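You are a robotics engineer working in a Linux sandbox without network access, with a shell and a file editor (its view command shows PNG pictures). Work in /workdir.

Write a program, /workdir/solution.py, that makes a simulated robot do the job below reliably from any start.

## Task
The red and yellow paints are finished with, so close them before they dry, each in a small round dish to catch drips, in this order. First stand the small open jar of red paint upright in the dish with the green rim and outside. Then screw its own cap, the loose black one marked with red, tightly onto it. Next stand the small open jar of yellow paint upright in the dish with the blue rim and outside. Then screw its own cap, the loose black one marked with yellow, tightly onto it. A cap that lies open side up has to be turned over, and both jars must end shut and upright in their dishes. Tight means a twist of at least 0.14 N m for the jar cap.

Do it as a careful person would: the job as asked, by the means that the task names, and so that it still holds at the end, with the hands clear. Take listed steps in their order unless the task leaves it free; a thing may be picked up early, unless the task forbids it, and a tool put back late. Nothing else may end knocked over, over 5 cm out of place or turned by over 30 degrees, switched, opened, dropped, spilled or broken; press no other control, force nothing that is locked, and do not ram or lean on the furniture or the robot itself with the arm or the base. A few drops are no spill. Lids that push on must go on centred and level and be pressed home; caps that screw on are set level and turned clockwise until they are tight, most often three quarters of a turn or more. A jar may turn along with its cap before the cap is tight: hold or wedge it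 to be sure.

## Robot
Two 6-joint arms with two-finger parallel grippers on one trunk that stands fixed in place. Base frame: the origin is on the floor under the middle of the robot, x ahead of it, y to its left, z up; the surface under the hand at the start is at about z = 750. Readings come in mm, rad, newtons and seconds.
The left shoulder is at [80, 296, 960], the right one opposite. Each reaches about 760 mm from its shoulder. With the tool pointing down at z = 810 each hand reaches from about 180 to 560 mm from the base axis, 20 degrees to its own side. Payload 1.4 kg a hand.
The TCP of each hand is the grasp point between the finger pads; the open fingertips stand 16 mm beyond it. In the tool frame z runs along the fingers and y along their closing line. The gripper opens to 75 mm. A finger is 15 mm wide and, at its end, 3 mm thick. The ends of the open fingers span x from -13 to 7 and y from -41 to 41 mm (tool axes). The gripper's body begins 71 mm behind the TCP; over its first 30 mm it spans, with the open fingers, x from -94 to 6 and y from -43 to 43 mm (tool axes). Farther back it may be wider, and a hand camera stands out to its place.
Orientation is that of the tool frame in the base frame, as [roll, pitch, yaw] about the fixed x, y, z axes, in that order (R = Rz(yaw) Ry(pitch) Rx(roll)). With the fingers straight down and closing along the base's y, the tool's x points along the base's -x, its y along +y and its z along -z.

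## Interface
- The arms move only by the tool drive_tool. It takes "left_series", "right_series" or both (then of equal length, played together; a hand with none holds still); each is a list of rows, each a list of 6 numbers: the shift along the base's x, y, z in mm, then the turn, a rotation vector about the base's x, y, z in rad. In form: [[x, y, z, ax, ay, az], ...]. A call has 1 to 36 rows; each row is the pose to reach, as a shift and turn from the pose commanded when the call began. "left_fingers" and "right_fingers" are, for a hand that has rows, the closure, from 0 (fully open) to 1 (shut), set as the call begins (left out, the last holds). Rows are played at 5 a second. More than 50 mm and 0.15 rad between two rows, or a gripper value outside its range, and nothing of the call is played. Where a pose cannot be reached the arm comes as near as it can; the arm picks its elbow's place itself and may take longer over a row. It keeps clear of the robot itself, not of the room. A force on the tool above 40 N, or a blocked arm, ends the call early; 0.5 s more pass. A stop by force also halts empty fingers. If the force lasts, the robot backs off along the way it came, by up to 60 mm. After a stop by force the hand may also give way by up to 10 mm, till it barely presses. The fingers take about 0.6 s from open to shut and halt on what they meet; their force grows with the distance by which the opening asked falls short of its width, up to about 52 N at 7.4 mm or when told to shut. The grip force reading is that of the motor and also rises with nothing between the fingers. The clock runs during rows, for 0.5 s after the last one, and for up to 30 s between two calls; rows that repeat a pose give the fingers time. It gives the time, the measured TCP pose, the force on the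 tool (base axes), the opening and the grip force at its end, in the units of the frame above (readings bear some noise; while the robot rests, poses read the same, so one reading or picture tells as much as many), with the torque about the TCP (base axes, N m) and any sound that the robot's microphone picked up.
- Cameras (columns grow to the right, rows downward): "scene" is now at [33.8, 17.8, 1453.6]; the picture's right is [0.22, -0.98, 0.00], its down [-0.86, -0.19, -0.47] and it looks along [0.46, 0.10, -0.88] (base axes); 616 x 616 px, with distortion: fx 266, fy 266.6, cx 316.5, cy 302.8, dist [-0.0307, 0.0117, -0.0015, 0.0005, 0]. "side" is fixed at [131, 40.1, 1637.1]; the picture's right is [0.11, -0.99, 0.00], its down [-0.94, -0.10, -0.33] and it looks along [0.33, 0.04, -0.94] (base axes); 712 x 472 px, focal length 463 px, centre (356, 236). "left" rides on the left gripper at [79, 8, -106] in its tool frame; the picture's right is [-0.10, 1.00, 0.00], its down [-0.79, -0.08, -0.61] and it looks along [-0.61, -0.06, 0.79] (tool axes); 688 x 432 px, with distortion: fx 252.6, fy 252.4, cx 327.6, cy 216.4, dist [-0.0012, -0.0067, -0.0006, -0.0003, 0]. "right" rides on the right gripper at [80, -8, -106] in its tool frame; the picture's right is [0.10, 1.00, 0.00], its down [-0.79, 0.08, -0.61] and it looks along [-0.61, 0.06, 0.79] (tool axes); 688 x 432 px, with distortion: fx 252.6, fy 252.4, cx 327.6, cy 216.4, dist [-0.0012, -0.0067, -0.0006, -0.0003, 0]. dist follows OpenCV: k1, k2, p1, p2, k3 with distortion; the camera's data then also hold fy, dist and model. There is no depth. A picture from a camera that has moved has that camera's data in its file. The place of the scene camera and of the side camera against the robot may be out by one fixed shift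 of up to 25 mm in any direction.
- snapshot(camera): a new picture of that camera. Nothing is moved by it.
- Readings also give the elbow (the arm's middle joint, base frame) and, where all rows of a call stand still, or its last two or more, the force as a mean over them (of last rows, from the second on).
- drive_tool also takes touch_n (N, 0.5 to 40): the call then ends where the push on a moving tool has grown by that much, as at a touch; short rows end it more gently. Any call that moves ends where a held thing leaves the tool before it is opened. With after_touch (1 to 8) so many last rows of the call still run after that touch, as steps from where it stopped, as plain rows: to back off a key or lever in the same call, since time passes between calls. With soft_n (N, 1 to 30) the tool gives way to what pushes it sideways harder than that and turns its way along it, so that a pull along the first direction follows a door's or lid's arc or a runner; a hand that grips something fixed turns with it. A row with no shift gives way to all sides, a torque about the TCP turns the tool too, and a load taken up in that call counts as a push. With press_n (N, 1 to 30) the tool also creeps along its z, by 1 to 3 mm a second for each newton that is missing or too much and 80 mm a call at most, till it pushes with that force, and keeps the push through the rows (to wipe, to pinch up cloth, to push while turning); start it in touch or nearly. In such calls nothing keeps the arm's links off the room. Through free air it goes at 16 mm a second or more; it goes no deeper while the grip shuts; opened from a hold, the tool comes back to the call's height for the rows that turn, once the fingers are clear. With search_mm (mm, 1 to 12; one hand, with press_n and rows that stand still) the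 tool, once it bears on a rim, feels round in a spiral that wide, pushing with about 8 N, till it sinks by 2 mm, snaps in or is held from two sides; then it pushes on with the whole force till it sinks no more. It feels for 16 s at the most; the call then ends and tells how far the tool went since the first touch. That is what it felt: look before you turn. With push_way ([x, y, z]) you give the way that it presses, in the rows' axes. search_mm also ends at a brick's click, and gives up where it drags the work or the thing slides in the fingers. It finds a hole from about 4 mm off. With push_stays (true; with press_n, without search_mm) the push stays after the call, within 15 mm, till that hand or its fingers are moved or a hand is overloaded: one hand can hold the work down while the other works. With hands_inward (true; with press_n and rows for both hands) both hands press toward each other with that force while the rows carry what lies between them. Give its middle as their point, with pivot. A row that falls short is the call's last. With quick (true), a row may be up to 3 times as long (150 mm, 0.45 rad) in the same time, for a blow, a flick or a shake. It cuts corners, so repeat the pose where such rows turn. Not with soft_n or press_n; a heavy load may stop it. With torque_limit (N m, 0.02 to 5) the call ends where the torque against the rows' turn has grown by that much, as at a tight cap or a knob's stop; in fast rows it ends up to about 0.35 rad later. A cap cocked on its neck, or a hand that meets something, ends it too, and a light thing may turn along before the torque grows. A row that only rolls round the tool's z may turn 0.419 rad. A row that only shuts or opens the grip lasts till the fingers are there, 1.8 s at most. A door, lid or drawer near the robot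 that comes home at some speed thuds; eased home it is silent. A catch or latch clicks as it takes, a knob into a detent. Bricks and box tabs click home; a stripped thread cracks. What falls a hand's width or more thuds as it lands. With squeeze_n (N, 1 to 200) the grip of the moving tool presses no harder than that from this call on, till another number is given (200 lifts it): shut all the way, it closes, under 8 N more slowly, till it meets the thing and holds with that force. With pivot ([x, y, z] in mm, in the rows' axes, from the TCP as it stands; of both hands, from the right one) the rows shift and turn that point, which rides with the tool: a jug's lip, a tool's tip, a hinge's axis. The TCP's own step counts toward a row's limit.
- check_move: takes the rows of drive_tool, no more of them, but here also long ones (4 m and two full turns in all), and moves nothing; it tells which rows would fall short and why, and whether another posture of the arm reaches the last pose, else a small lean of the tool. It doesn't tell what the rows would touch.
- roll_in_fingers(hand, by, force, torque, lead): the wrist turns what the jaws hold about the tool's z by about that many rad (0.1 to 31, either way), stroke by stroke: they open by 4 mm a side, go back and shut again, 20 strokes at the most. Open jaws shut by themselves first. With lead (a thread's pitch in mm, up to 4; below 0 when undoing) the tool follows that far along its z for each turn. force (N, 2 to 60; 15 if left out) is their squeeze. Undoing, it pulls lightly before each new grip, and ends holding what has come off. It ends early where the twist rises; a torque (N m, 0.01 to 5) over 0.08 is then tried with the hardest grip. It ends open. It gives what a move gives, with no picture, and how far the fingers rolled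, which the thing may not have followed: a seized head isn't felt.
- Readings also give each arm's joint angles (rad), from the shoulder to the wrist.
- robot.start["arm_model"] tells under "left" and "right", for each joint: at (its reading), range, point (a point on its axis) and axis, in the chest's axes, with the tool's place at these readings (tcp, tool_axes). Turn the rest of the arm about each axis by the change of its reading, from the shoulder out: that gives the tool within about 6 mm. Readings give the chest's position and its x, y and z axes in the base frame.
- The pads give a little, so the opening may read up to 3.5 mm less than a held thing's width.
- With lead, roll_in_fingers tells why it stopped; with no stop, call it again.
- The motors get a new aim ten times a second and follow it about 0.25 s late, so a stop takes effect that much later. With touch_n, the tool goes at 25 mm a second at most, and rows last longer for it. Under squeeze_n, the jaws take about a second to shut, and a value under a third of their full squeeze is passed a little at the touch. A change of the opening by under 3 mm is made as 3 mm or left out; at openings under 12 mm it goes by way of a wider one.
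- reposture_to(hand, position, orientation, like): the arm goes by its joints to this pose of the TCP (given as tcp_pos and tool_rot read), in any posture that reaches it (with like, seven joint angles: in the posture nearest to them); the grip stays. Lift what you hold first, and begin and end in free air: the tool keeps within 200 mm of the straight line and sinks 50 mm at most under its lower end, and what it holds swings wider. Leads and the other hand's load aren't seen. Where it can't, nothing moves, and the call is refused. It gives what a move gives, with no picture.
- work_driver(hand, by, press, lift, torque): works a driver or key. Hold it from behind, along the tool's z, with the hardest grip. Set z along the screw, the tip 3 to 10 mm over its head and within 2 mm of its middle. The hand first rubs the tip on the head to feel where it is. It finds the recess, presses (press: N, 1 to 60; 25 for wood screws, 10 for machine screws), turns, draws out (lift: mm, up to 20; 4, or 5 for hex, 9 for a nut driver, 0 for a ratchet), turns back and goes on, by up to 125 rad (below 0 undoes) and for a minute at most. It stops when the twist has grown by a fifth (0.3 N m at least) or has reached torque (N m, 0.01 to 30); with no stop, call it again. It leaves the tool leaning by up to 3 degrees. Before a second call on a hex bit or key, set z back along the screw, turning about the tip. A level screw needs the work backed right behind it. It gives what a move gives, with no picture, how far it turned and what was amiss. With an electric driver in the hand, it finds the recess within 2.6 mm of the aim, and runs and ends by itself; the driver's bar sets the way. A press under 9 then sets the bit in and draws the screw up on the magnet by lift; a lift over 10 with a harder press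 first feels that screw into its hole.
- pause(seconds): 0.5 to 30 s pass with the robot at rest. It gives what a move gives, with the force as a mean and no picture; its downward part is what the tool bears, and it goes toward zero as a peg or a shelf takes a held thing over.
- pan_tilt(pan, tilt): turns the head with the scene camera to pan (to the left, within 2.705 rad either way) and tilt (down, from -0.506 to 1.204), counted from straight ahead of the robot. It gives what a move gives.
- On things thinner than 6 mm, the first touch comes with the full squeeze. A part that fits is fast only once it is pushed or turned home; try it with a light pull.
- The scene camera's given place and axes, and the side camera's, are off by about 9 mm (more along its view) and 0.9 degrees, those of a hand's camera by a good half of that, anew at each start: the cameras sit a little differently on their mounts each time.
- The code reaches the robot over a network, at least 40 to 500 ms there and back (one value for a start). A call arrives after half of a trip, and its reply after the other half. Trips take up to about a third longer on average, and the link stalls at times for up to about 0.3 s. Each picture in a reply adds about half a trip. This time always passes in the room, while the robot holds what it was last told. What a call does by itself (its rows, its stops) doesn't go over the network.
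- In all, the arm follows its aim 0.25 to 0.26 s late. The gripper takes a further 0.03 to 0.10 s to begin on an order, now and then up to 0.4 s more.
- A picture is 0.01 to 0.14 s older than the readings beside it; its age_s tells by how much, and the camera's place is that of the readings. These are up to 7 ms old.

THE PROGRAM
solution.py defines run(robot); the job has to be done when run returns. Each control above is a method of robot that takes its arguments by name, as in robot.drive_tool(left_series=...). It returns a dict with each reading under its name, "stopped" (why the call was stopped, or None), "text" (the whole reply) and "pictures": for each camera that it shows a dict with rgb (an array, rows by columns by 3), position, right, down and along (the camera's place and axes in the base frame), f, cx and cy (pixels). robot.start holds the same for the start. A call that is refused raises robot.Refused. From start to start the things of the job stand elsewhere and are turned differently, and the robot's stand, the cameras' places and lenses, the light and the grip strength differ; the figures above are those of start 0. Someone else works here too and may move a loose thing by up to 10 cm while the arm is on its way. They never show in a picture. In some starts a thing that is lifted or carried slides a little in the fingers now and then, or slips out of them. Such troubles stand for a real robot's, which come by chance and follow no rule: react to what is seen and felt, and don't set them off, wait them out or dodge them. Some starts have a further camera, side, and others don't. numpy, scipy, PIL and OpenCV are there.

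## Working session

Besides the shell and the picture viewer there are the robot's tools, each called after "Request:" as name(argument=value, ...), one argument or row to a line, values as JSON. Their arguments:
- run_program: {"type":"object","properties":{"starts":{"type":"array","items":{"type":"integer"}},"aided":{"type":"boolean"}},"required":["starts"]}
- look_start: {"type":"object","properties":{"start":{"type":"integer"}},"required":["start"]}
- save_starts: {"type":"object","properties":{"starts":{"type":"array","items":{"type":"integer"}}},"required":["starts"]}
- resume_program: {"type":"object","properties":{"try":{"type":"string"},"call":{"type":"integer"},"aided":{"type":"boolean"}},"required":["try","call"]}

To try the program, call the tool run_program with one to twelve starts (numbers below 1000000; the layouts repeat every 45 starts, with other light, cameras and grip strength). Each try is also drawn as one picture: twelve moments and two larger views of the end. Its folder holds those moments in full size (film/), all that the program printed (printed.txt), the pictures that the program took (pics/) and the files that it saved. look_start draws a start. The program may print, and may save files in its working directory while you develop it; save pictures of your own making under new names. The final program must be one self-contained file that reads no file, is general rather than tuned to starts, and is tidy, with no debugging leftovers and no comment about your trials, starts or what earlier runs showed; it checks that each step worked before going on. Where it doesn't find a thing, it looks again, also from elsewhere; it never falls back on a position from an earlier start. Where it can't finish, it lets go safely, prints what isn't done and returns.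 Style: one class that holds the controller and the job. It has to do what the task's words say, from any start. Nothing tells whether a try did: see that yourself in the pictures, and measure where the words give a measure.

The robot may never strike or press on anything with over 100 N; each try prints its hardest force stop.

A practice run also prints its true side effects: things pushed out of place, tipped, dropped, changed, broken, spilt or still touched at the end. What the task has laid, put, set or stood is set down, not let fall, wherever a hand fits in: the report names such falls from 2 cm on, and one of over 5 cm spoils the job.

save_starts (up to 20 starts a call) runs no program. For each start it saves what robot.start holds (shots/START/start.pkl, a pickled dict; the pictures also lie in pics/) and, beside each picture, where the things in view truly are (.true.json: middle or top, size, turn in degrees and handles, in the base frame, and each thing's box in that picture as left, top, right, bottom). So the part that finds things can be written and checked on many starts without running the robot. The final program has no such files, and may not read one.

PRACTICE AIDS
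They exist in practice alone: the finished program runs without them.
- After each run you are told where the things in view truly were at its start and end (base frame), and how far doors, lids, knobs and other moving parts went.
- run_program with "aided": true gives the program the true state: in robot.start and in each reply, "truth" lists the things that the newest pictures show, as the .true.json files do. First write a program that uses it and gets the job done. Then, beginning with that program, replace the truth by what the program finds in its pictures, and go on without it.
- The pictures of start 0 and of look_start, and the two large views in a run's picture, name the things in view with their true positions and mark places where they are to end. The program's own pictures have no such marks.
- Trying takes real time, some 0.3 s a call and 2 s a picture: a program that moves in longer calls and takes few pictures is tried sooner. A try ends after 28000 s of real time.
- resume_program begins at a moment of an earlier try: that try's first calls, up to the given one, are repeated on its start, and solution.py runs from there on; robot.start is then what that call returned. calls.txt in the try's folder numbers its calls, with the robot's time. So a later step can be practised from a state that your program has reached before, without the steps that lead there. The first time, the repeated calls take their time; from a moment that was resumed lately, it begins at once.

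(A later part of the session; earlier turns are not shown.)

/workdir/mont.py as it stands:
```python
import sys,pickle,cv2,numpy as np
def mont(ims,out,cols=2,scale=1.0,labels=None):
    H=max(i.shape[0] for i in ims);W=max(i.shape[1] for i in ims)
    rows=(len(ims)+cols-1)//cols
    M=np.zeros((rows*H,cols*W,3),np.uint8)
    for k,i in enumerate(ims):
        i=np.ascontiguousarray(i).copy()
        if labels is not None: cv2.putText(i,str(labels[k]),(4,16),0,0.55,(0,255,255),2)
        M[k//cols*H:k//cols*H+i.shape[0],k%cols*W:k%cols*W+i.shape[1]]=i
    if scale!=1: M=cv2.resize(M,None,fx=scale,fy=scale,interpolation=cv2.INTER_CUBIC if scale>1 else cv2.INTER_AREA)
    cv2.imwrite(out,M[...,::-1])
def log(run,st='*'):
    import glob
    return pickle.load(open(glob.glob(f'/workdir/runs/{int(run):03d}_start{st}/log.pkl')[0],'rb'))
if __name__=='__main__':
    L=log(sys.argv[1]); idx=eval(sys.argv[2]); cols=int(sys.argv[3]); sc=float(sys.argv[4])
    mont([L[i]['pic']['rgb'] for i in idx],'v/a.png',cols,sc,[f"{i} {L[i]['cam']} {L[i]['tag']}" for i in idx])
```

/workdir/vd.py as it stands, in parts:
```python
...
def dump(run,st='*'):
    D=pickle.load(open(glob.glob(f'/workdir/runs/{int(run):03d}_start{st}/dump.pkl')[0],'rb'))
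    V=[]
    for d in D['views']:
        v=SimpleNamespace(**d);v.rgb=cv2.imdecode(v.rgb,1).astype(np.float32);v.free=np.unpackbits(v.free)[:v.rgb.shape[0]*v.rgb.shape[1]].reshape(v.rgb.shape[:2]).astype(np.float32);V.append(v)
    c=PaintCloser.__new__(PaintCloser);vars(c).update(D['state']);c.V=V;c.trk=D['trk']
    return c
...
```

```bash
cd /workdir && cat src/d_hold.py
```

```text
    # ------------------------------------------------------------ picking up and setting down

    def room(self, hand, p, R, width, posts):
        """How far the hand keeps from the posts and the table, with more asked of its far parts."""
        body = self.hand_points(hand, width)
        points, far = p + body @ R.T, np.linalg.norm(body - GRIP, axis=1)
        posts = posts[np.linalg.norm(posts[:, :2] - p[:2], axis=1) < 260]
        gaps = np.minimum(clearance(points, posts), np.where(far > 45, points[:, 2] - TABLE, np.inf))
        return (gaps - 0.05 * np.maximum(far - 30, 0)).min()

    def best_heading(self, hand, kind, foot, lean, posts):
        """The merit of the best heading for holding a thing that stands there, and that heading."""
        straight, options = self.heading_to(hand, foot), []
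        for aside in np.radians(np.arange(-90, 91, 5)):
            p, R = grip_pose(foot, straight + aside, lean, TIP_HEIGHT[kind])
            room = min(self.room(hand, p, R, AJAR, posts), self.room(hand, p, R, 30, posts) + 3, 8)
            options.append((room - 2 * abs(aside), straight + aside, p, R))
        best = (-np.inf, straight)
        for merit, heading, p, R in sorted(options, key=lambda option: -option[0])[:24]:
            if merit > best[0]:
                spare = self.spare(hand, p, R)
                if spare > 0 and self.spare(hand, p + HOVER * UP, R) > 0:
                    best = max(best, (merit - 20 * max(0.28 - spare, 0), heading))
        return best

    def plan_grip(self, name, hands, leans, goal=None):
        """The hand, heading and lean for taking a thing and, if there is a goal, for bringing it there."""
        plans = []
        for hand in hands:
            for lean in np.radians(leans):
                merit, heading = self.best_heading(hand, name[0], self.things[name], lean, self.posts(name))
                if goal and np.isfinite(merit):
                    foot = self.things[goal] + DISH_FLOOR * UP
                    merit = min(merit, self.best_heading(hand, name[0], foot, lean, self.posts(name, goal))[0])
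                plans.append((merit - 3 * lean, hand, heading, lean))
        merit, *plan = max(plans)
        if merit < (-3 if goal else -12):
            raise Setback(f"no hand can get at the {name[1]} {name[0]}")
        return plan

    def parked(self, hand):
        return np.linalg.norm(self.pose(hand)[0] - np.array(PARK[:3]) * [1, SIDE[hand], 1]) < 30

    def clear_way(self, hand=None):
        """Park the arms, but for this one."""
        for other in SIDE:
            if other != hand and not self.parked(other):
                self.go_to(other, PARK)

    def refind(self, view, name, reach=12):
        """Bring a thing's place up to date from a near view."""
        foot = self.find_near(view, *name, self.things[name], reach)
        if foot is None:
            raise Setback(f"the {name[1]} {name[0]} is not where it was")
        self.things[name] = foot
        return foot

    def hover(self, name, hand, heading, lean):
        """Bring the open hand over a thing and find that exactly; returns the view."""
        self.clear_way(hand)
        p, R = grip_pose(self.things[name], heading, lean, TIP_HEIGHT[name[0]])
        self.travel(hand, p + HOVER * UP, R)
        self.grip(hand, AJAR)
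        view = self.look(hand)
        self.refind(view, name)
        return view

    def pick(self, name, hand, heading, lean):
        """From over a thing, go down and grip it."""
        tip = TIP_HEIGHT[name[0]]
        p, R = grip_pose(self.things[name], heading, lean, tip)
        self.move(hand, p + (SIZES[name[0]][1] - tip + 14) * UP, R, speed=12, within=2.0)
        foot = self.refind(self.look(hand), name)
        self.move(hand, *grip_pose(foot, heading, lean, tip), speed=12, within=1.5)
        self.seize(hand, name, foot, UP, lean)
        del self.things[name]

    def seize(self, hand, name, foot, axis, lean):
        """Shut the fingers on a thing with this foot and axis; they centre it between them."""
        width = self.grip(hand, 0)
        if not 26 < width < 34.5:
            raise Setback(f"the fingers shut to {width} mm on the {name[1]} {name[0]}")
        p, R = self.pose(hand)
        self.arms[hand].load = SimpleNamespace(name=name, foot=(foot - p) @ R * [1, 0, 1],
                                               axis=unit(axis @ R * [1, 0, 1]), lean=lean, width=width)

    def check_hold(self, hand):
        arm = self.arms[hand]
        if arm.width < arm.load.width - 6:
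            name, arm.load = arm.load.name, None
            raise Setback(f"the {name[1]} {name[0]} slipped out of the fingers")

    def load_foot(self, hand):
        p, R = self.pose(hand)
        return p + R @ self.arms[hand].load.foot

    def bring(self, hand, foot, R=None, **how):
        """Move straight so that the held thing's foot comes to this place."""
        R = self.pose(hand)[1] if R is None else R
        self.move(hand, foot - R @ self.arms[hand].load.foot, R, **how)
        self.check_hold(hand)

    def lower(self, hand, foot, R):
        """Lower the held thing onto this place till it is borne, which is sooner if it has slid in the fingers."""
        load = self.arms[hand].load
        self.bring(hand, foot + 22 * UP, R, speed=10, within=1.5)
        for height in np.arange(18, -15, -3):
            self.follow(hand, self.line(hand, foot + height * UP - R @ load.foot, R, 4), free=False)
            self.check_hold(hand)
            if self.load_foot(hand)[2] > foot[2] + height + 4:
                break
        if not -9 < self.load_foot(hand)[2] - foot[2] < 19:
            raise Setback(f"the {load.name[1]} {load.name[0]} is not borne where it was to stand")

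    def let_go(self, hand):
        """Open the fingers and draw them back: upwards near the table, else along their length."""
        arm = self.arms[hand]
        self.send(hand, [arm.joints] * 2)
        self.grip(hand, AJAR)
        arm.load = None
        p, R = self.pose(hand)
        self.move(hand, p + HOVER * (UP if p[2] < TABLE + 75 else -R[:, 2]), R, speed=15)

    def stand(self, hand, foot, R):
        """Stand the held thing on this place, let go and see that it is there; returns the view."""
        name = self.arms[hand].load.name
        self.lower(hand, foot, R)
        self.things[name] = np.r_[self.load_foot(hand)[:2], foot[2]]
        self.let_go(hand)
        view = self.look(hand)
        self.refind(view, name)
        return view

    def raise_load(self, hand):
        """Lift the held thing straight up till it clears all on the table."""
        foot = self.load_foot(hand)
        if foot[2] < TABLE + HOVER - 5:
            self.bring(hand, np.r_[foot[:2], TABLE + HOVER], speed=12)

    def set_down(self, hand):
        """Stand the held thing on bare table, where both hands can get at it; returns a view of it."""
        load = self.arms[hand].load
        self.raise_load(hand)
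        self.clear_way(hand)
        reach = np.array([np.linalg.norm((self.bare - arm.points[0])[:, :2], axis=1) for arm in self.arms.values()])
        merit = (4 * np.minimum(clearance(self.bare, self.posts()), 60) - 2 * np.maximum(reach - 440, 0).sum(0)
                 - 0.2 * np.linalg.norm(self.bare - self.load_foot(hand), axis=1))
        for _ in range(8 if len(merit) else 0):
            spot = self.bare[merit.argmax()]
            merit[np.linalg.norm(self.bare - spot, axis=1) < 35] = -np.inf
            room, heading = self.best_heading(hand, load.name[0], spot, load.lean, self.posts())
            if room < 0:
                continue
            R = tool_turn(heading, load.lean)
            if load.name[0] == "cap":
                self.travel(hand, spot + HOVER * UP - R @ load.foot, R)
            self.bring(hand, spot + HOVER * UP, R, speed=18)
            if bareness([self.look(hand)], spot[None])[0] > 0.5:
                return self.stand(hand, spot, R)
        raise Setback(f"there is no bare place for the {load.name[1]} {load.name[0]}")

    def stands_in(self, jar, dish):
        return np.linalg.norm(self.things[jar] - self.things[dish] - DISH_FLOOR * UP) < 22

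    def stand_in_dish(self, jar, dish):
        """Carry a jar to its dish; by way of a bare place if no one grip suits both ends."""
        try:
            self.clear_way()
            hand, heading, lean = self.plan_grip(jar, SIDE, JAR_LEANS, dish)
        except Setback:
            plan = self.plan_grip(jar, SIDE, JAR_LEANS)
            self.hover(jar, *plan)
            self.pick(jar, *plan)
            self.set_down(plan[0])
            self.clear_way()
            hand, heading, lean = self.plan_grip(jar, SIDE, JAR_LEANS, dish)
        self.hover(jar, hand, heading, lean)
        self.pick(jar, hand, heading, lean)
        self.raise_load(hand)
        floor = self.things[dish] + DISH_FLOOR * UP
        R = tool_turn(self.best_heading(hand, "jar", floor, lean, self.posts(dish))[1], lean)
        self.bring(hand, self.things[dish] + HOVER * UP, R, speed=18)
        floor = self.refind(self.look(hand), dish) + DISH_FLOOR * UP
        self.stand(hand, floor, R)
        if not self.stands_in(jar, dish):
            raise Setback(f"the {jar[1]} jar does not stand in its dish")

    # ------------------------------------------------------------ turning a cap over

    def hand_over(self, giver):
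        """Pass the held cap to the other hand, which takes it from its closed side; returns that hand."""
        taker, side, load = "left" if giver == "right" else "right", SIDE[giver], self.arms[giver].load
        place = np.array([440.0, 30.0 * side, TABLE + 100])
        facing = unit(np.array([0.25, 0.95 * side, -0.17]))
        across = -unit(np.cross(facing, UP))
        give = np.c_[np.cross(across, -facing), across, -facing] @ turn([0, -load.lean, 0])
        take = np.c_[side * across, np.cross(facing, side * across), facing]
        self.raise_load(giver)
        self.travel(giver, place - give @ load.foot, give, "give")
        self.bring(giver, place, give, within=2.0)
        self.look(giver)
        self.grip(taker, AJAR + 6)
        self.travel(taker, place - 70 * facing, take, "take")
        for gap in (45, 25, 6):
            self.move(taker, self.load_foot(giver) - gap * facing, take, speed=10, within=2.0)
            self.look(taker)
        self.check_hold(giver)
        self.seize(taker, load.name, self.load_foot(giver) + CAP_H * facing, -facing, 0.0)
        self.let_go(giver)
        self.check_hold(taker)
        return taker

    def ready_cap(self, cap, user, user_lean):
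        """See to it that a cap lies closed side up where this hand can take it with this lean."""
        hand, heading, lean = self.plan_grip(cap, SIDE, CAP_LEANS)
        closed_side_up = shows_label(self.hover(cap, hand, heading, lean), self.things[cap])
        if closed_side_up and self.best_heading(user, "cap", self.things[cap], user_lean, self.posts(cap))[0] > 0:
            return
        self.pick(cap, hand, heading, lean)
        view = self.set_down(hand if closed_side_up else self.hand_over(hand))
        if not shows_label(view, self.things[cap]):
            raise Setback(f"the {cap[1]} cap lies open side up")
```

```bash
cd /workdir && cat src/e_screw.py src/f_job.py src/dev.py main.py mk.sh l2.sh l3.sh
```

```text
    # ------------------------------------------------------------ screwing a cap on

    def plan_screwing(self, jar, dish):
        """The hand and lean for screwing on a jar's cap, and the headings of a stroke and for hooking the cap on."""
        foot, posts, plans = self.things[jar] + CAP_HOME * UP, self.posts(jar, dish, ("cap", jar[1])), []

        def suits(hand, heading, lean, rise, width):
            p, R = grip_pose(foot + rise * UP, heading, lean, TIP_HEIGHT["cap"])
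            return self.room(hand, p, R, width, posts) > 3 and self.spare(hand, p, R) > 0.15

        for lean in np.radians((0, 10, 20, 30)):
            for hand in SIDE:
                first, hooks = None, []
                for heading in self.heading_to(hand, foot) + np.radians(np.arange(80, -81, -10)):
                    if not suits(hand, heading, lean, 0, AJAR):
                        first, hooks = None, []
                        continue
                    first = heading if first is None else first
                    if suits(hand, heading, lean, 64, 30) and suits(hand, heading, lean + np.radians(HOOK[0][0]), 9, 30):
                        hooks = hooks + [heading]
                    if hooks and first - heading > 0.8:
                        reach = np.linalg.norm(foot - self.arms[hand].points[0])
                        plans.append(SimpleNamespace(hand=hand, lean=lean, first=first, last=heading, hooks=hooks,
                                                     merit=first - heading - 3.5 * lean - 0.001 * reach))
        if not plans:
            raise Setback(f"no hand can turn a cap on the {jar[1]} jar")
        return max(plans, key=lambda plan: plan.merit)

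    def sight_cap(self, view):
        """Bring the held cap's place in the fingers up to date by its label; returns how far it has shifted."""
        own, load = self.tool_view(view), self.arms[view.camera].load
        top = load.foot + CAP_H * load.axis
        ways = [[0, 1, 0], np.cross([0, 1, 0], load.axis)]
        seen = fit_edges(own, top, *circle_edges(own, top, load.axis, [(LABEL_R, 0, 0, 354)]), ways, 4, -1)[0]
        load.foot = seen - CAP_H * load.axis
        return np.linalg.norm(seen - top)

    def hook_pose(self, plan, heading, neck, tilt, outside, under):
        """The tool's pose for one stage of hooking the held cap onto a neck whose top is at this place."""
        R, ahead = tool_turn(heading, plan.lean + np.radians(tilt)), turn(heading * UP)[:, 0]
        foot = neck - (NECK_R + outside) * ahead - under * UP + R @ tool_turn(heading, plan.lean).T @ ahead * NECK_R
        return foot - R @ self.arms[plan.hand].load.foot, R

    def hook_on(self, jar, dish, plan, aside):
        """Hook the held cap's rim over the jar's neck at a tilt, aiming so far aside, and level it; True if it sank on."""
        hand, off_middle = plan.hand, (self.things[jar] - self.things[dish])[:2]
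        heading = min(plan.hooks, key=lambda h: max(np.linalg.norm(off_middle + 8 * turn(h * UP)[:2, 0]), 9) - 0.2 * h)
        self.bring(hand, self.things[jar] + (JAR_H + 55) * UP, tool_turn(heading, plan.lean), speed=18, within=1.5)
        view = self.look(hand)
        if self.sight_cap(view) > 1.0:
            raise Setback(f"the {jar[1]} cap has slid in the fingers")
        neck = self.refind(view, jar) + JAR_H * UP + aside * turn(heading * UP)[:, 1]
        self.move(hand, *self.hook_pose(plan, heading, neck, *HOOK[0]), speed=12, within=1.2)
        self.note("above", neck)
        stages = [stage for a, b in zip(HOOK, HOOK[1:]) for stage in np.linspace(a, b, 5)[1:]]
        self.follow(hand, self.path(hand, [self.hook_pose(plan, heading, neck, *stage) for stage in stages]), free=False)
        self.check_hold(hand)
        self.note("down", neck)
        self.things[jar][:2] = self.load_foot(hand)[:2]
        return 3.5 < neck[2] - self.load_foot(hand)[2] < 9

    def put_on(self, cap, jar, dish, plan):
        """Take the cap and set it level on the jar's neck."""
        hand = plan.hand
        heading = self.plan_grip(cap, [hand], [np.degrees(plan.lean)])[1]
        self.hover(cap, hand, heading, plan.lean)
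        self.pick(cap, hand, heading, plan.lean)
        self.sight_cap(self.take(hand))
        self.raise_load(hand)
        for aside in (0, 0, 1.5, -1.5, 0, 2.5, -2.5):
            if self.hook_on(jar, dish, plan, aside):
                return
            self.bring(hand, self.load_foot(hand) + 15 * UP, speed=6)
        raise Setback(f"the {cap[1]} cap does not go onto its jar")

    def orbit(self, plan, start, end):
        """The joints' path for turning the hand about the cap's upright axis."""
        foot, held = self.load_foot(plan.hand), self.arms[plan.hand].load.foot
        turns = [tool_turn(start + share * (end - start), plan.lean) for share in self.eased(12 * abs(end - start))]
        return self.path(plan.hand, [(foot - R @ held, R) for R in turns])

    def heading(self, hand):
        across = self.pose(hand)[1][:, 1]
        return np.arctan2(-across[0], across[1])

    def regrip(self, plan, heading, rim_height):
        """Open the fingers, turn back round the cap, whose rim is at this height, and grip it anew."""
        hand, arm = plan.hand, self.arms[plan.hand]
        self.follow(hand, [arm.joints] * 2, free=False)
        self.grip(hand, AJAR)
        self.follow(hand, self.orbit(plan, heading + wrap(self.heading(hand) - heading), heading))
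        p, R = self.pose(hand)
        arm.load.foot = (np.r_[self.load_foot(hand)[:2], rim_height] - p) @ R
        self.sight_cap(self.take(hand))
        foot = self.load_foot(hand)
        self.move(hand, *grip_pose(foot, heading, plan.lean, TIP_HEIGHT["cap"] + 1), speed=10, within=1.0)
        self.seize(hand, arm.load.name, foot, UP, plan.lean)

    def give(self, hand):
        """By how many mm the command has to lie under the tool for each newton of a push downwards."""
        lever = self.true_chain(hand, self.arms[hand].joints)[2][2]
        return (lever ** 2 / STIFFNESS).sum() / 1000

    def stroke(self, plan, start, end, dish, hard=False):
        """Draw the jar by its cap to the middle of its dish, press on the cap and turn it clockwise.

        Returns the push; none if the cap slid in the fingers, which might then have turned the jar itself.
        """
        hand, arm = plan.hand, self.arms[plan.hand]
        self.sight_cap(self.take(hand))
        self.note("before")
        to_middle, (p, R) = (self.things[dish] - self.load_foot(hand)) * [1, 1, 0], self.pose(hand)
        if np.linalg.norm(to_middle) > 4:
            self.follow(hand, self.line(hand, p + np.clip(to_middle, -10, 10), R, 4), free=False)
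        path, still = self.orbit(plan, start, end), [arm.joints] * 2
        push = min(0.85 * HARD_PUSH if hard else LIGHT_PUSH, MOST_LAG / self.give(hand))
        self.follow(hand, still, push=push, free=False)
        self.note("press %.1f %.2f" % (push, self.give(hand)))
        if hard:
            self.follow(hand, 4 * still + path, push=push, free=False, press_n=HARD_PUSH)
        else:
            self.follow(hand, path, push=push, free=False)
        felt = self.reading[hand + "_contact_force"][2]
        self.note("turned %s" % hard)
        self.aim_afresh(hand)
        slid = self.sight_cap(self.take(hand)) > 1.5
        self.note("after")
        return 0.0 if slid else felt

    def run_down(self, jar, dish, plan):
        """Turn the held cap by well over its thread's length."""
        turned, start = 0.0, plan.first + wrap(self.heading(plan.hand) - plan.first)
        for _ in range(20):
            if start < plan.last + 0.6:
                start = plan.first
                self.regrip(plan, start, self.things[jar][2] + max(CAP_HOME, CAP_LOOSE - 0.45 * turned))
            if self.stroke(plan, start, plan.last, dish) > 0.6 * LIGHT_PUSH:
                turned += start - plan.last
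            if turned > 7.0:
                return
            start = plan.last
        raise Setback(f"the {jar[1]} cap does not let itself be turned")

    def tighten(self, jar, dish, plan):
        """Turn on under a push so hard that the jar only turns along at more than the twist that is asked."""
        heading, firm = (plan.first + plan.last) / 2, 0
        for _ in range(7):
            self.regrip(plan, heading + 0.39, self.things[jar][2] + CAP_HOME)
            firm += FOOTHOLD * self.stroke(plan, heading + 0.39, heading - 0.39, dish, hard=True) > TIGHT
            if firm == 3:
                return
        raise Setback(f"the {jar[1]} cap does not get tight")

    def check_shut(self, cap, jar, dish, plan):
        """See from two sides that the jar stands in its dish with the cap all the way down."""
        feet, slopes = [], []
        for heading in (plan.last, plan.first):
            p, R = grip_pose(self.things[cap] + 45 * UP, heading, plan.lean, TIP_HEIGHT["cap"])
            self.travel(plan.hand, p, R)
            view = self.look(plan.hand)
            feet.append(self.refind(view, cap))
            way = feet[-1] + CAP_H / 2 * UP - view.p
            slopes.append(way / way[2])
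            self.refind(view, dish)
        spread = slopes[0] - slopes[1]
        raised = (feet[1] - feet[0]) @ spread / (spread @ spread)
        self.note("raised %.2f %.2f" % (raised, np.linalg.norm(spread)))
        self.things[jar] = self.things[cap] - CAP_HOME * UP
        if not self.stands_in(jar, dish):
            raise Setback(f"the {jar[1]} jar does not stand in its dish")
        if raised > 1.6 / min(np.linalg.norm(spread), 1):
            raise Setback(f"the {cap[1]} cap is not all the way down")

    def screw(self, cap, jar, dish, plan):
        """Turn the cap, which the hand holds on the jar, till it is tight."""
        try:
            self.run_down(jar, dish, plan)
            self.tighten(jar, dish, plan)
        finally:
            self.things[jar][:2] = self.load_foot(plan.hand)[:2]
            self.things[cap] = self.things[jar] + CAP_HOME * UP
            self.let_go(plan.hand)
        self.check_shut(cap, jar, dish, plan)

    # ------------------------------------------------------------ the job

    def close_paint(self, paint, colour):
        """Carry one paint from wherever it has got to, to standing tightly shut in its dish."""
        jar, cap, dish = ("jar", paint), ("cap", paint), ("dish", colour)
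        for name in (jar, cap, dish):
            if name not in self.things:
                raise Setback(f"the {name[1]} {name[0]} is nowhere to be seen")
        if not self.stands_in(jar, dish):
            self.stand_in_dish(jar, dish)
        self.clear_way()
        plan = self.plan_screwing(jar, dish)
        if self.things[cap][2] > TABLE + CAP_HOME:
            self.hover(cap, plan.hand, plan.first, plan.lean)
            self.pick(cap, plan.hand, plan.first, plan.lean)
        else:
            self.ready_cap(cap, plan.hand, plan.lean)
            self.put_on(cap, jar, dish, plan)
        self.screw(cap, jar, dish, plan)

    def free_hands(self):
        """Set down what the hands hold and draw them back from everything."""
        for arm in self.arms.values():
            if arm.load and arm.width < arm.load.width - 6:
                arm.load = None
        for hand in sorted(SIDE, key=lambda hand: bool(self.arms[hand].load)):
            if self.arms[hand].load:
                self.set_down(hand)
            elif self.pose(hand)[0][2] < TABLE + 90 or self.arms[hand].width < AJAR - 5:
                self.let_go(hand)

    def work(self):
        setbacks, in_doubt = 0, True
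        for paint, colour in PAINTS:
            for _ in range(TRIES):
                try:
                    if in_doubt:
                        self.free_hands()
                        self.take_stock(self.survey(np.array([-12, 15, 10, 10, 0]) * ((setbacks + 1) % 3 - 1)))
                    self.close_paint(paint, colour)
                except (Setback, self.robot.Refused) as setback:
                    print(f"Setback: {setback}.")
                    self.note("SETBACK " + str(setback))
                    setbacks, in_doubt = setbacks + 1, True
                else:
                    print(f"The {paint} paint stands tightly shut in the {colour} dish.")
                    in_doubt = False
                    break
            else:
                print(f"Not done: the {paint} paint is not known to be tightly shut in the {colour} dish.")
        for step in (self.free_hands, *(partial(self.go_to, hand, PARK) for hand in SIDE)):
            with suppress(Setback, self.robot.Refused):
                step()


import copy, pickle, time, traceback
np.set_printoptions(precision=2, suppress=True, linewidth=190)
class Count:
    def __init__(s,rb): s.rb=rb;s.n=0;s.start=rb.start;s.Refused=rb.Refused
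    def __getattr__(s,k):
        def f(**a):
            s.n+=1;return getattr(s.rb,k)(**a)
        return f
class Dev(PaintCloser):
    def state(self): return {k:v for k,v in vars(self).items() if k not in('robot','logf','views','trk','reading','last','cps')}
    def checkpoint(self,tag):
        self.cps.append((self.robot.n,tag,pickle.dumps(self.state())));self.say('CP',len(self.cps)-1,'call',self.robot.n,tag)
    def __init__(self, robot):
        self.logf=open('dev.txt','w'); self.views=[]; self.trk=[]; self.tag=''; self.cps=[]; robot=Count(robot)
        if 'BLOB' in globals():
            import base64,zlib
            vars(self).update(pickle.loads(zlib.decompress(base64.b64decode(BLOB))));self.robot=robot;self.reading=dict(robot.start);self.reading.setdefault('time',0)
            for a in self.arms.values(): vars(a).setdefault('strain',np.zeros(6))
        else: super().__init__(robot)
    def truth(self,near=None):
        T=self.last.get('truth') or [];out=[]
        for t in T:
            s=str(t)
            m=t['centre']
            if near is None or m is None or np.linalg.norm(np.array(m)[:2]-near[:2])<40: out.append('%s %s y%d t%d'%(t['name'][-4:],[int(x) for x in m],t['yaw'],t['tilt']))
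        self.say('   TRUTH',' | '.join(out))
    def rel(self,hand,near):
        T=self.robot.snapshot(camera=hand).get('truth') or [];o={}
        for t in T:
            if np.linalg.norm(np.array(t['centre'])[:2]-near[:2])<35: o[t['name'][-3:]]=t
        if 'jar' in o and 'cap' in o:
            self.say('   TRUTH REL %d'%((o['cap']['yaw']-o['jar']['yaw']+180)%360-180),' '.join('%s %s y%d t%d'%(k,','.join(str(int(x)) for x in t['centre']),t['yaw'],t['tilt']) for k,t in sorted(o.items())))
    def note(self,tag,ref=None):
        hs=[h for h in SIDE if self.arms[h].load]
        if not hs: return self.say(tag)
        h=hs[0];A=self.arms[h];r=self.reading;p,R=self.pose(h)
        self.say(' ',tag,self.load_foot(h)-(TABLE*UP if ref is None else ref),'hd %.1f'%np.degrees(self.heading(h)),'tilt',np.degrees((R@A.load.axis)[:2]).round(1),'F',r[h+'_contact_force'],'roll %d'%((A.aim-A.strain-A.joints)[5]*1000),A.width,self.reltxt() if tag in('before','after') else '')
    def reltxt(self):
        v=self.views[-1];o={}
        if not self.arms[v.camera].load: return ''
        near=self.load_foot(v.camera)
        for t in v.truth or []:
            if t['centre'] is not None and np.linalg.norm(np.array(t['centre'])[:2]-near[:2])<35: o[t['name'][-3:]]=t
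        if 'jar' in o and 'cap' in o:
            v.rel=o['cap']['yaw']-o['jar']['yaw']
            return 'v%d REL %d '%(len(self.views)-1,(v.rel+180)%360-180)+' '.join('%s %s y%d t%d'%(k[0],','.join(str(int(x)) for x in t['centre']),t['yaw'],t['tilt']) for k,t in sorted(o.items()))
        return ''
    def say(self,*a):
        print('%6.1f'%self.reading['time'],*a,file=self.logf,flush=True)
    def take(self,camera):
        rb=self.robot
        class W:
            def snapshot(s,camera):
                self.last=rb.snapshot(camera=camera);return self.last
        self.robot=W()
        try: v=super().take(camera)
        finally: self.robot=rb
        v.truth=self.last.get('truth'); self.pack(); self.views.append(v); v.tag=self.tag; v.time=self.reading['time']; v.prior=(v.p,v.R)
        if camera in SIDE: v.mount=self.arms[camera].mount; v.width=self.arms[camera].width; v.load=copy.deepcopy(self.arms[camera].load)
        return v
    def look(self,hand):
        v=super().look(hand)
        self.say('  look',len(self.views)-1,hand,'spots',len(v.rays),v.agree,'d',(v.p+130*v.R[:,2])-(v.prior[0]+130*v.prior[1][:,2]),np.degrees(turn_between(v.R,v.prior[1])))
        return v
    def send(self,hand,aims,**o):
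        try: return super().send(hand,aims,**o)
        finally:
            r=self.reading;a=self.arms[hand]
            self.trk.append(dict(t=r['time'],hand=hand,tag=self.tag,aim=a.aim.copy(),q=a.joints.copy(),pose=self.pose(hand),F=r[hand+'_contact_force'],T=r[hand+'_ft_torque'],w=a.width,gf=r[hand+'_gripper_force'],J=self.chain(hand,a.joints)[2]))
            extra=[l for l in r['text'].split('\n') if not l.startswith(('time','left','right','chest','head'))]
            if extra: self.say('  TEXT',extra)
    def pack(self,all=False):
        for k,v in enumerate(self.views):
            if isinstance(v,dict) or (not all and (self.scene_pose is None or k>len(self.views)-14)): continue
            d=dict(vars(v)); d['rgb']=cv2.imencode('.png',np.round(v.rgb).astype(np.uint8))[1]; d['maps']=None; d['free']=np.packbits(v.free>0.5); self.views[k]=d
    def dump(self):
        self.pack(True)
        pickle.dump(dict(views=self.views,trk=self.trk,state=self.state(),cps=self.cps),open('dump.pkl','wb'))
def devrun(robot,f):
    d=Dev(robot)
    try: f(d)
    except Exception: d.say(traceback.format_exc()); print(traceback.format_exc()[-600:])
    finally: d.dump()
def wrapcall(n):
    def g(self,*a,**k):
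        if n in('stand_in_dish','ready_cap','put_on','screw','hand_over','free_hands'): self.checkpoint(n)
        t=time.process_time();old=self.tag;self.tag=n
        try:
            r=getattr(PaintCloser,n)(self,*a,**k)
            self.say(n,[x for x in a if isinstance(x,(str,tuple,float,np.ndarray)) and np.size(x)<9],'->',r if not hasattr(r,'rgb') else '','cpu %.1f'%(time.process_time()-t))
            return r
        finally: self.tag=old
    setattr(Dev,n,g)
for n in('plan_grip','refind','pick','lower','set_down','hand_over','plan_screwing','sight_cap','find_within','put_on','screw','stand_in_dish','ready_cap','free_hands'): wrapcall(n)
def run(robot):
    devrun(robot,lambda d:d.work())
#!/bin/bash
cd /workdir; cat src/[a-f]_*.py src/dev.py $1 > solution.py; python3 -m py_compile solution.py
#!/bin/bash
grep -v "  look\|sight_cap\|find_within\|refind\| pick " runs/$1/dev.txt | sed 's/np.float64//g' | cut -c1-${2:-200} | tr -s ' '
#!/bin/bash
# very compact: setbacks, hooks, hard strokes
for r in runs/$1_start*; do echo "== $r $(tail -1 $r/dev.txt | cut -c1-6) s"; python3 - $r <<'P'
import re,sys
out=[];cur=''
for l in open(sys.argv[1]+'/dev.txt'):
    t=l[:6].strip()
    if 'SETBACK' in l or 'Traceback' in l or 'Error' in l or 'TEXT' in l and 'stops so far' not in l: out.append('\n  !!'+l.strip()[:170]+'\n ')
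    m=re.search(r'CP (\d+) call (\d+) (\w+)',l)
    if m: out.append(('\n ' if m[3] in('stand_in_dish','screw') else '')+'[%s:%s %s]'%(m[1],m[2],m[3][:5]))
    if re.match(r'\s*\S+\s+down \[',l): out.append('hook%.0f'%float(l.split('[')[1].split(']')[0].split()[2]))
    m=re.search(r'raised (\S+)',l)
    if m: out.append('^'+m[1])
    m=re.search(r'turned (\w+).* F \[.*, ([-\d.]+)\] roll (-?\d+)',l)
    if m: out.append('F%.0f'%float(m[2]))
    m=re.search(r' after .*REL (-?\d+) c (-?\d+),(-?\d+),(\d+) y\S+ t(\d+)(?: i (-?\d+),(-?\d+),\d+ y(\S+))?',l)
    if m: out.append('R%s'%m[1])
print(' '.join(out))
P
grep -v 'stands tightly\|^Setback' $r/printed.txt | cut -c1-150; done
```

```bash
cd /workdir && ls runs/053_start15 && tail -5 runs/053_start15/printed.txt; tail -8 runs/053_start15/calls.txt | cut -c1-300; tail -12 runs/053_start15/dev.txt | cut -c1-250
```

```text
calls.txt
dev.txt
film
film.png
pics
printed.txt
solution.py
84 93.5 s check_move
85 93.5 s check_move
86 99.5 s drive_tool
87 100.8 s drive_tool
88 100.9 s snapshot
89 103.2 s drive_tool
90 104.4 s drive_tool
91 104.5 s snapshot
  62.8 find_within ['jar', 'red', array([305., 346.]), array([105.5, 146.5]), 758.0] -> None cpu 0.0
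  62.8 find_within ['jar', 'red'] -> [516.   26.5 750. ] cpu 2.2
  62.8 find_within ['cap', 'red'] -> [513.  108.2 750. ] cpu 3.8
  62.8 find_within ['dish', 'blue'] -> [295.8 -69.4 750. ] cpu 1.7
  62.8 find_within ['cap', 'yellow', array([275.8, 316.8]), array([-89.4, -48.4]), 786.0] -> None cpu 0.0
  62.8 find_within ['jar', 'yellow', array([275.8, 316.8]), array([-89.4, -48.4]), 758.0] -> None cpu 0.0
  62.8 find_within ['jar', 'yellow'] -> [601.33 -11.67 750.  ] cpu 2.2
  62.8 find_within ['cap', 'yellow'] -> [605.57 108.29 750.  ] cpu 3.7
  62.8 CP 1 call 32 stand_in_dish
  62.8 plan_grip [('jar', 'red'), (0, 15, 25, 35, 40, 45, 50), ('dish', 'green')] -> ['right', np.float64(0.6214933180044151), np.float64(0.4363323129985824)] cpu 3.8
 100.8   look 13 right spots 15 13 d [-0.35 -0.69 -0.57] [-0.29 -0.02 -0.06]
 100.8 refind [('jar', 'red')] -> [516.2   25.65 750.  ] cpu 0.0
```

```bash
cd /workdir && grep -n "CP 6" -A60 runs/053_start6/dev.txt | sed 's/np.float64//g' | cut -c1-220 | tr -s ' '
```

```text
117: 626.2 CP 6 call 416 stand_in_dish
118- 631.1 plan_grip [('jar', 'yellow'), (0, 15, 25, 35, 40, 45, 50), ('dish', 'blue')] -> ['right', (0.2323499291085474), (0.6981317007977318)] cpu 3.9
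119- 644.2 look 51 right spots 8 8 d [-0.83 -1.04 -0.62] [0.06 0.27 0.03]
120- 644.2 refind [('jar', 'yellow')] -> [605.66 -6.41 750. ] cpu 0.0
121- 652.1 look 52 right spots 6 5 d [-0.03 -0.25 0.03] [-0.07 0.16 0.08]
122- 652.1 refind [('jar', 'yellow')] -> [606.41 -6.56 750. ] cpu 0.0
123- 663.1 pick [('jar', 'yellow'), 'right', (0.2323499291085474), (0.6981317007977318)] -> None cpu 0.3
124- 670.4 look 53 right spots 16 14 d [ 0.39 -2.52 0.22] [-0.05 0.13 -0.06]
125- 670.4 refind [('dish', 'blue')] -> [399.54 -61.29 750. ] cpu 0.0
126- 678.1 SETBACK the yellow jar is not borne where it was to stand [403.66 -58.95 28.83] hd 34.9 tilt [-0.9 -0.8] F [0.0, -1.7, 5.3] roll 4 26.5 
127- 678.1 CP 7 call 439 free_hands
128- 683.9 look 54 right spots 12 10 d [-0.03 -1.37 -1.15] [-0.17 -0.02 -0.01]
129- 691.4 SETBACK the yellow jar is not borne where it was to stand [353.21 32.78 21.16] hd 48.9 tilt [-0.9 -0.9] F [-0.7, -1.6, 5.3] roll -3 26.5 
130- 691.4 CP 8 call 445 free_hands
131- 695.8 look 55 right spots 13 11 d [-0.47 -0.25 0.05] [0.01 0.01 0.09]
132- 703.4 SETBACK the yellow jar is not borne where it was to stand [353.06 33.37 21.07] hd 48.4 tilt [-0.7 -0.9] F [-1.5, -2.1, 4.0] roll 2 26.5 
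133- 703.4 CP 9 call 451 free_hands
134- 707.9 look 56 right spots 17 13 d [-0.1 0.3 -0.1] [-0.04 0.03 0.02]
```

```bash
cd /workdir && ls runs/053_start15/pics | tail -5; cat runs/053_start15/printed.txt | head; cat stub.py; cat vd.py; free -g; nproc
```

```text
039_right.png
100_right.json
100_right.png
103_right.json
103_right.png
import pickle,glob,sys
src=''.join(open(f).read() for f in sorted(glob.glob('/workdir/src/[a-f]_*.py')))
exec(src)
np.set_printoptions(precision=2, suppress=True, linewidth=190)
class RB:
    def check_move(s,**k): return {'text':'ok'}
def load(run,st,cp=None):
    D=pickle.load(open(f'/workdir/runs/{run:03d}_start{st}/dump.pkl','rb'))
    d=PaintCloser.__new__(PaintCloser);vars(d).update(D['state'] if cp is None else pickle.loads(D['cps'][cp][2]));d.robot=RB();return d
import sys,os,pickle,glob,time
sys.path.insert(0,'/workdir')
_c=os.getcwd();os.chdir('/tmp')
from solution import *
os.chdir(_c)
from mont import mont
from kin import load
def dump(run,st='*'):
    D=pickle.load(open(glob.glob(f'/workdir/runs/{int(run):03d}_start{st}/dump.pkl')[0],'rb'))
    V=[]
    for d in D['views']:
        v=SimpleNamespace(**d);v.rgb=cv2.imdecode(v.rgb,1).astype(np.float32);v.free=np.unpackbits(v.free)[:v.rgb.shape[0]*v.rgb.shape[1]].reshape(v.rgb.shape[:2]).astype(np.float32);V.append(v)
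    c=PaintCloser.__new__(PaintCloser);vars(c).update(D['state']);c.V=V;c.trk=D['trk']
    return c
def u8(a): return np.clip(a,0,255).astype(np.uint8)
def orthoview(v,xs=(150,850),ys=(-480,480),step=1.0,z=TABLE):
    g=table_grid(step,xs,ys)+(z-TABLE)*UP
    return u8(sample(v.rgb,project(v,g)))[::-1,::-1].copy()
def crop(v,pt,half=60,scale=3,marks=()):
    c=project(v,np.array(pt,float)) if len(pt)==3 else np.array(pt,float)
    M=np.float32([[scale,0,-(c[0]-half)*scale],[0,scale,-(c[1]-half)*scale]])
    im=cv2.warpAffine(u8(v.rgb),M,(int(2*half*scale),)*2,flags=cv2.INTER_CUBIC)
    for P,col in marks:
        for q in project(v,P): cv2.circle(im,tuple(np.round((M@np.r_[q,1])*16).astype(int).tolist()),12,col,-1,cv2.LINE_AA,4)
    return im[::-1,::-1] if v.camera in SIDE else im
if __name__=='__main__':
    c=dump(sys.argv[1],sys.argv[2]);idx=list(eval(sys.argv[3]));cols=int(sys.argv[4]);sc=float(sys.argv[5])
    mont([u8(c.V[i].rgb)[::-1,::-1] if c.V[i].camera in SIDE else u8(c.V[i].rgb) for i in idx],'/workdir/v/a.png',cols,sc,[f"{i} {c.V[i].camera} {c.V[i].tag}" for i in idx])
               total        used        free      shared  buff/cache   available
Mem:               3           0           3           0           0           3
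Swap:              0           0           0
2
```

View /workdir/runs/053_start6/film.png

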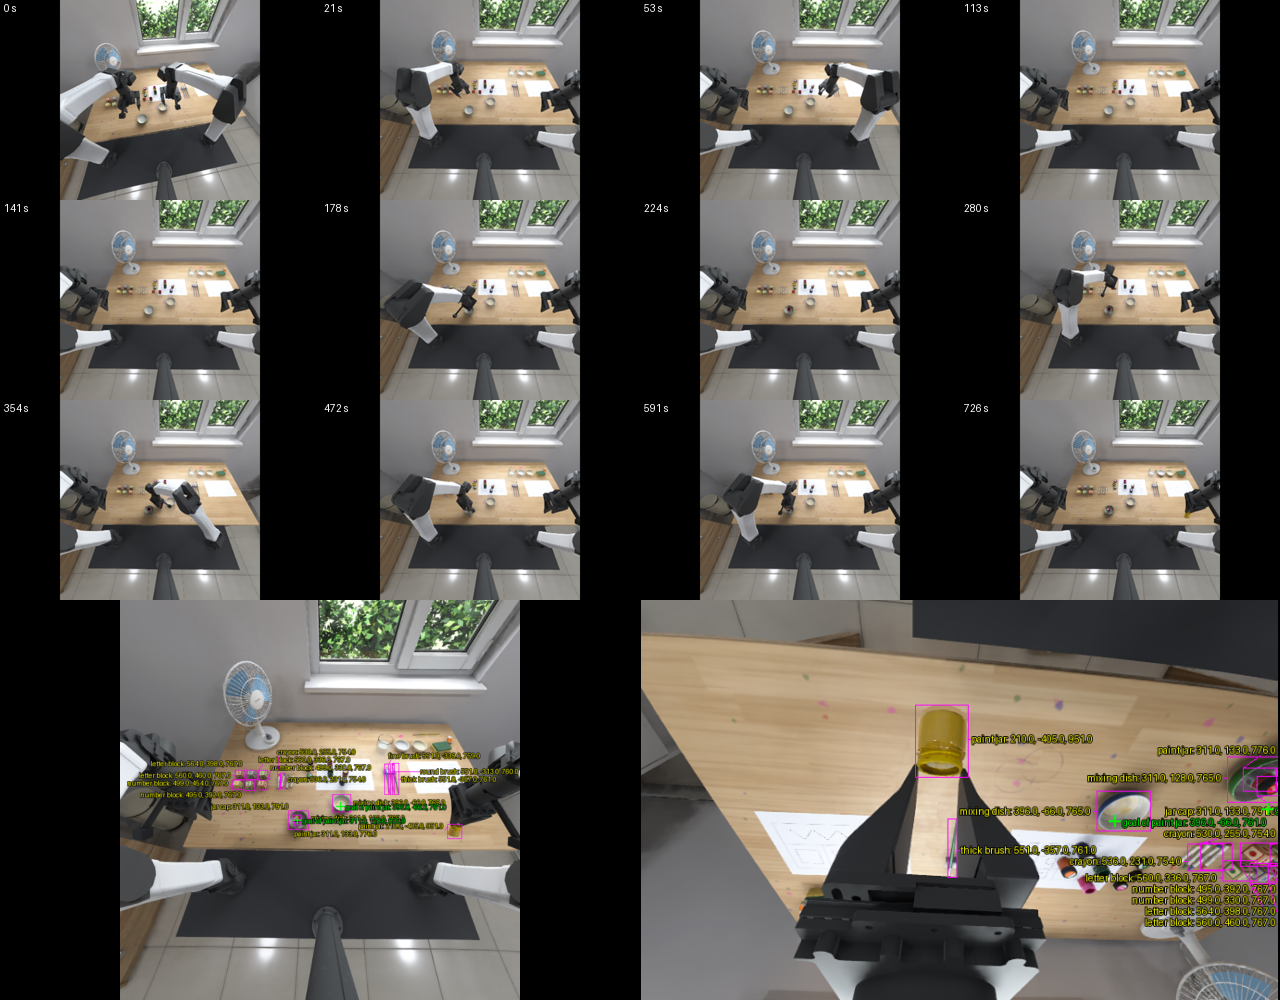

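```bash
cd /workdir && ./py vd.py 53 6 "[51,52,53,54]" 2 0.9 && cat > x.py <<'E'
from vd import *
c=dump(53,6)
for t in c.trk:
    if 640<t['t']<700: print('%.1f'%t['t'],t['hand'],t['tag'],np.round(t['pose'][0],1),t['w'],t['F'],t['gf'])
for i in (52,53,54):
    print([ (t['name'],t['centre'],t['tilt']) for t in c.V[i].truth if 'jar' in t['name']])
E
./py x.py
```

```text
642.6 right stand_in_dish [598.9  -6.6 848.3] 46.3 [-6.1, -4.3, 0.2] 0.1
644.2 right stand_in_dish [599.   -6.6 848.3] 46.3 [-6.5, -4.2, 0.0] 0.0
647.4 right pick [601.5  -8.4 822.2] 46.3 [0.7, 1.1, 2.7] 0.0
648.9 right pick [600.4  -6.3 821.6] 46.3 [-1.6, -1.4, 1.2] 0.0
650.6 right pick [600.   -9.3 818.5] 46.3 [0.4, 0.7, 1.4] 0.0
652.1 right pick [600.2  -7.4 819.1] 46.3 [0.8, -0.2, -0.1] 0.0
655.5 right pick [599.2  -9.2 774.7] 46.3 [-5.6, -3.0, 1.5] 0.0
657.2 right pick [598.9  -9.5 774.9] 46.3 [-6.1, -2.7, 0.8] 0.0
658.8 right pick [598.9  -8.1 775.7] 46.3 [-6.1, -3.7, 0.6] 0.1
660.3 right pick [600.8  -8.6 778. ] 46.3 [-6.2, -4.5, 0.0] 0.0
663.1 right pick [601.   -8.5 778. ] 30.2 [-1.6, -1.7, 0.5] 59.5
666.1 right stand_in_dish [598.6 -10.3 840.5] 26.5 [-2.9, -2.6, -3.0] 58.5
670.4 right stand_in_dish [394.1 -66.2 847.8] 26.5 [3.5, 1.8, -1.7] 59.0
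674.1 right lower [395.6 -65.2 807.2] 26.5 [1.3, -0.1, 2.4] 59.0
675.9 right lower [398.  -63.2 806.9] 26.5 [0.4, 0.3, 3.0] 59.1
678.1 right lower [398.6 -62.6 806.7] 26.5 [0.0, -1.7, 5.3] 59.0
680.8 right set_down [397.7 -63.2 846.6] 26.5 [-0.1, -0.9, -2.7] 59.5
683.9 right set_down [346.1  25.2 846.7] 26.5 [-2.2, -3.3, 0.0] 58.7
687.5 right lower [345.3  26.  799.4] 26.5 [0.5, -0.1, 1.6] 59.2
689.2 right lower [347.1  27.7 799.2] 26.5 [-0.5, -1.5, 3.5] 59.0
691.4 right lower [349.   28.1 799.1] 26.5 [-0.7, -1.6, 5.3] 58.9
694.2 right set_down [350.1  27.9 846.6] 26.5 [-0.1, -0.5, -2.9] 59.5
695.8 right set_down [347.6  26.9 849. ] 26.5 [2.0, 1.0, -2.1] 59.0
699.4 right lower [345.1  25.1 799.4] 26.5 [0.2, 0.3, 2.2] 59.6
[('paint jar', [311.0, 133.0, 776.0], 0), ('paint jar', [603.0, -15.0, 768.0], 0), ('paint jar', [570.0, -15.0, 768.0], 0), ('paint jar', [639.0, -14.0, 768.0], 0), ('jar cap', [572.0, -94.0, 783.0], 0), ('paint jar', [572.0, -94.0, 768.0], 0), ('jar cap', [519.0, -76.0, 783.0], 0), ('paint jar', [519.0, -76.0, 768.0], 0), ('jar cap', [563.0, 94.0, 756.0], 0), ('jar cap', [610.0, 106.0, 756.0], 180), ('jar cap', [657.0, 94.0, 756.0], 0)]
[('paint jar', [311.0, 133.0, 776.0], 0), ('paint jar', [395.0, -70.0, 817.0], 1), ('jar cap', [519.0, -76.0, 783.0], 0), ('paint jar', [519.0, -76.0, 768.0], 0), ('jar cap', [572.0, -94.0, 783.0], 0), ('paint jar', [572.0, -94.0, 768.0], 0), ('paint jar', [568.0, -16.0, 768.0], 0), ('jar cap', [311.0, 133.0, 791.0], 0), ('jar cap', [563.0, 94.0, 756.0], 0), ('paint jar', [639.0, -14.0, 768.0], 0), ('jar cap', [610.0, 106.0, 756.0], 180)]
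[('paint jar', [311.0, 133.0, 776.0], 0), ('paint jar', [347.0, 24.0, 814.0], 1), ('jar cap', [311.0, 133.0, 791.0], 0), ('jar cap', [519.0, -76.0, 783.0], 0), ('paint jar', [519.0, -76.0, 768.0], 0), ('paint jar', [568.0, -16.0, 768.0], 0), ('jar cap', [563.0, 94.0, 756.0], 0), ('jar cap', [572.0, -94.0, 783.0], 0), ('paint jar', [572.0, -94.0, 768.0], 0), ('jar cap', [610.0, 106.0, 756.0], 180)]
```

View /workdir/v/a.png

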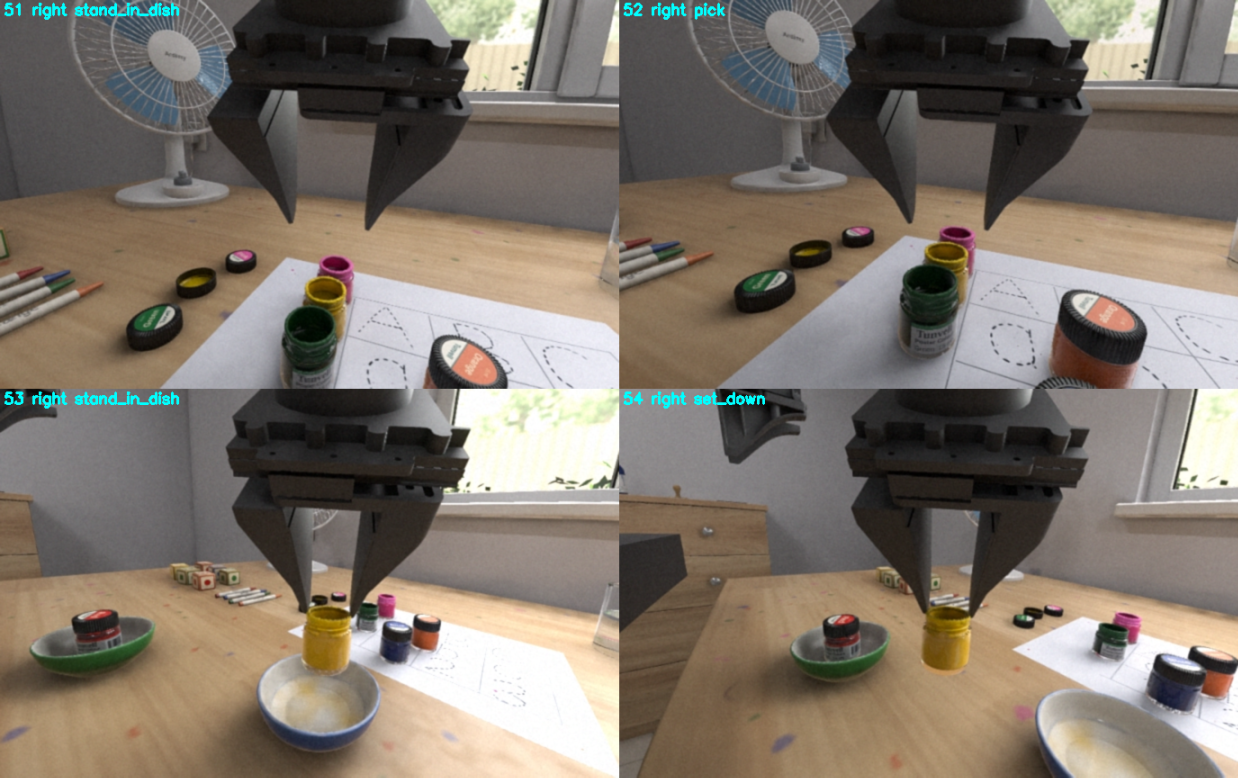

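```bash
cd /workdir && (dmesg 2>/dev/null | tail -5); cat /sys/fs/cgroup/memory.events 2>/dev/null; cat /sys/fs/cgroup/memory.max /sys/fs/cgroup/memory.peak 2>/dev/null; ls -la --time-style=full-iso runs/053_start15 | head -12; for s in 0 4 5 6 7 10 12 13 14 15 16 17; do echo $s $(stat -c %y runs/053_start$s/solution.py | cut -c12-19) $(stat -c %y runs/053_start$s/dev.txt | cut -c12-19); done
```

```text
total 1172
drwxr-xr-x   4 agent agent    4096 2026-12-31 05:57:07.547576790 +0000 .
drwxr-xr-x 104 agent agent    4096 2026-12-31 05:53:08.013406801 +0000 ..
-rw-r--r--   1 agent agent    1871 1970-01-01 00:00:00.000000000 +0000 calls.txt
-rw-r--r--   1 agent agent    1231 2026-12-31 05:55:57.085414884 +0000 dev.txt
drwxr-xr-x   2 agent agent    4096 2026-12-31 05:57:07.241418238 +0000 film
-rw-r--r--   1 agent agent 1092163 1970-01-01 00:00:00.000000000 +0000 film.png
drwxr-xr-x   2 agent agent    4096 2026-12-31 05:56:00.095275538 +0000 pics
-rw-r--r--   1 agent agent       0 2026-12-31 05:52:31.603114111 +0000 printed.txt
-rw-r--r--   1 agent agent   78317 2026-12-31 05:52:31.293998720 +0000 solution.py
0 05:52:48 06:13:23
4 05:52:30 06:08:56
5 05:52:49 06:10:07
6 05:53:06 06:06:57
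7 05:53:07 06:09:52
10 05:52:31 06:09:07
12 05:52:49 06:10:40
13 05:53:08 06:10:41
14 05:52:49 06:09:39
15 05:52:31 05:55:57
16 05:53:07 06:12:12
17 05:52:31 06:12:10
```

Request:
run_program(
  starts=[15],
  aided=true,
)

```text
start 15: the program ran to its end; ended at 1117 s after 1486 calls; force stops 0; side effects: none; picture: runs/054_start15/film.png
truly, at the start (base frame, mm): 
truly, at the end (base frame, mm): paint jar middle [330.0, 131.0, 776.0], turned -13.0 degrees; mixing dish middle [326.0, 124.0, 765.0], turned 8.0 degrees; paint jar middle [258.0, -2.0, 776.0], turned -112.0 degrees; mixing dish middle [260.0, -1.0, 765.0], turned 26.0 degrees; number block middle [495.0, 392.0, 767.0], turned -78.0 degrees; jar cap middle [330.0, 131.0, 791.0], turned 27.0 degrees; number block middle [499.0, 454.0, 767.0], turned -95.0 degrees; number block middle [499.0, 330.0, 767.0], turned -93.0 degrees; letter block middle [564.0, 398.0, 767.0], turned -99.0 degrees; letter block middle [560.0, 336.0, 767.0], turned -86.0 degrees; letter block middle [560.0, 460.0, 767.0], turned -83.0 degrees; crayon middle [530.0, 255.0, 754.0], turned 3.0 degrees; fine brush middle [551.0, -335.0, 759.0], turned 0.0 degrees; thick brush middle [551.0, -357.0, 761.0], turned 0.0 degrees; round brush middle [551.0, -313.0, 760.0], turned 0.0 degrees; crayon middle [536.0, 231.0, 754.0], turned -4.0 degrees
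The red paint stands tightly shut in the green dish.
Setback: the blue dish is not where it was.
Setback: no hand can get at the yellow cap.
The yellow paint stands tightly shut in the blue dish.
```

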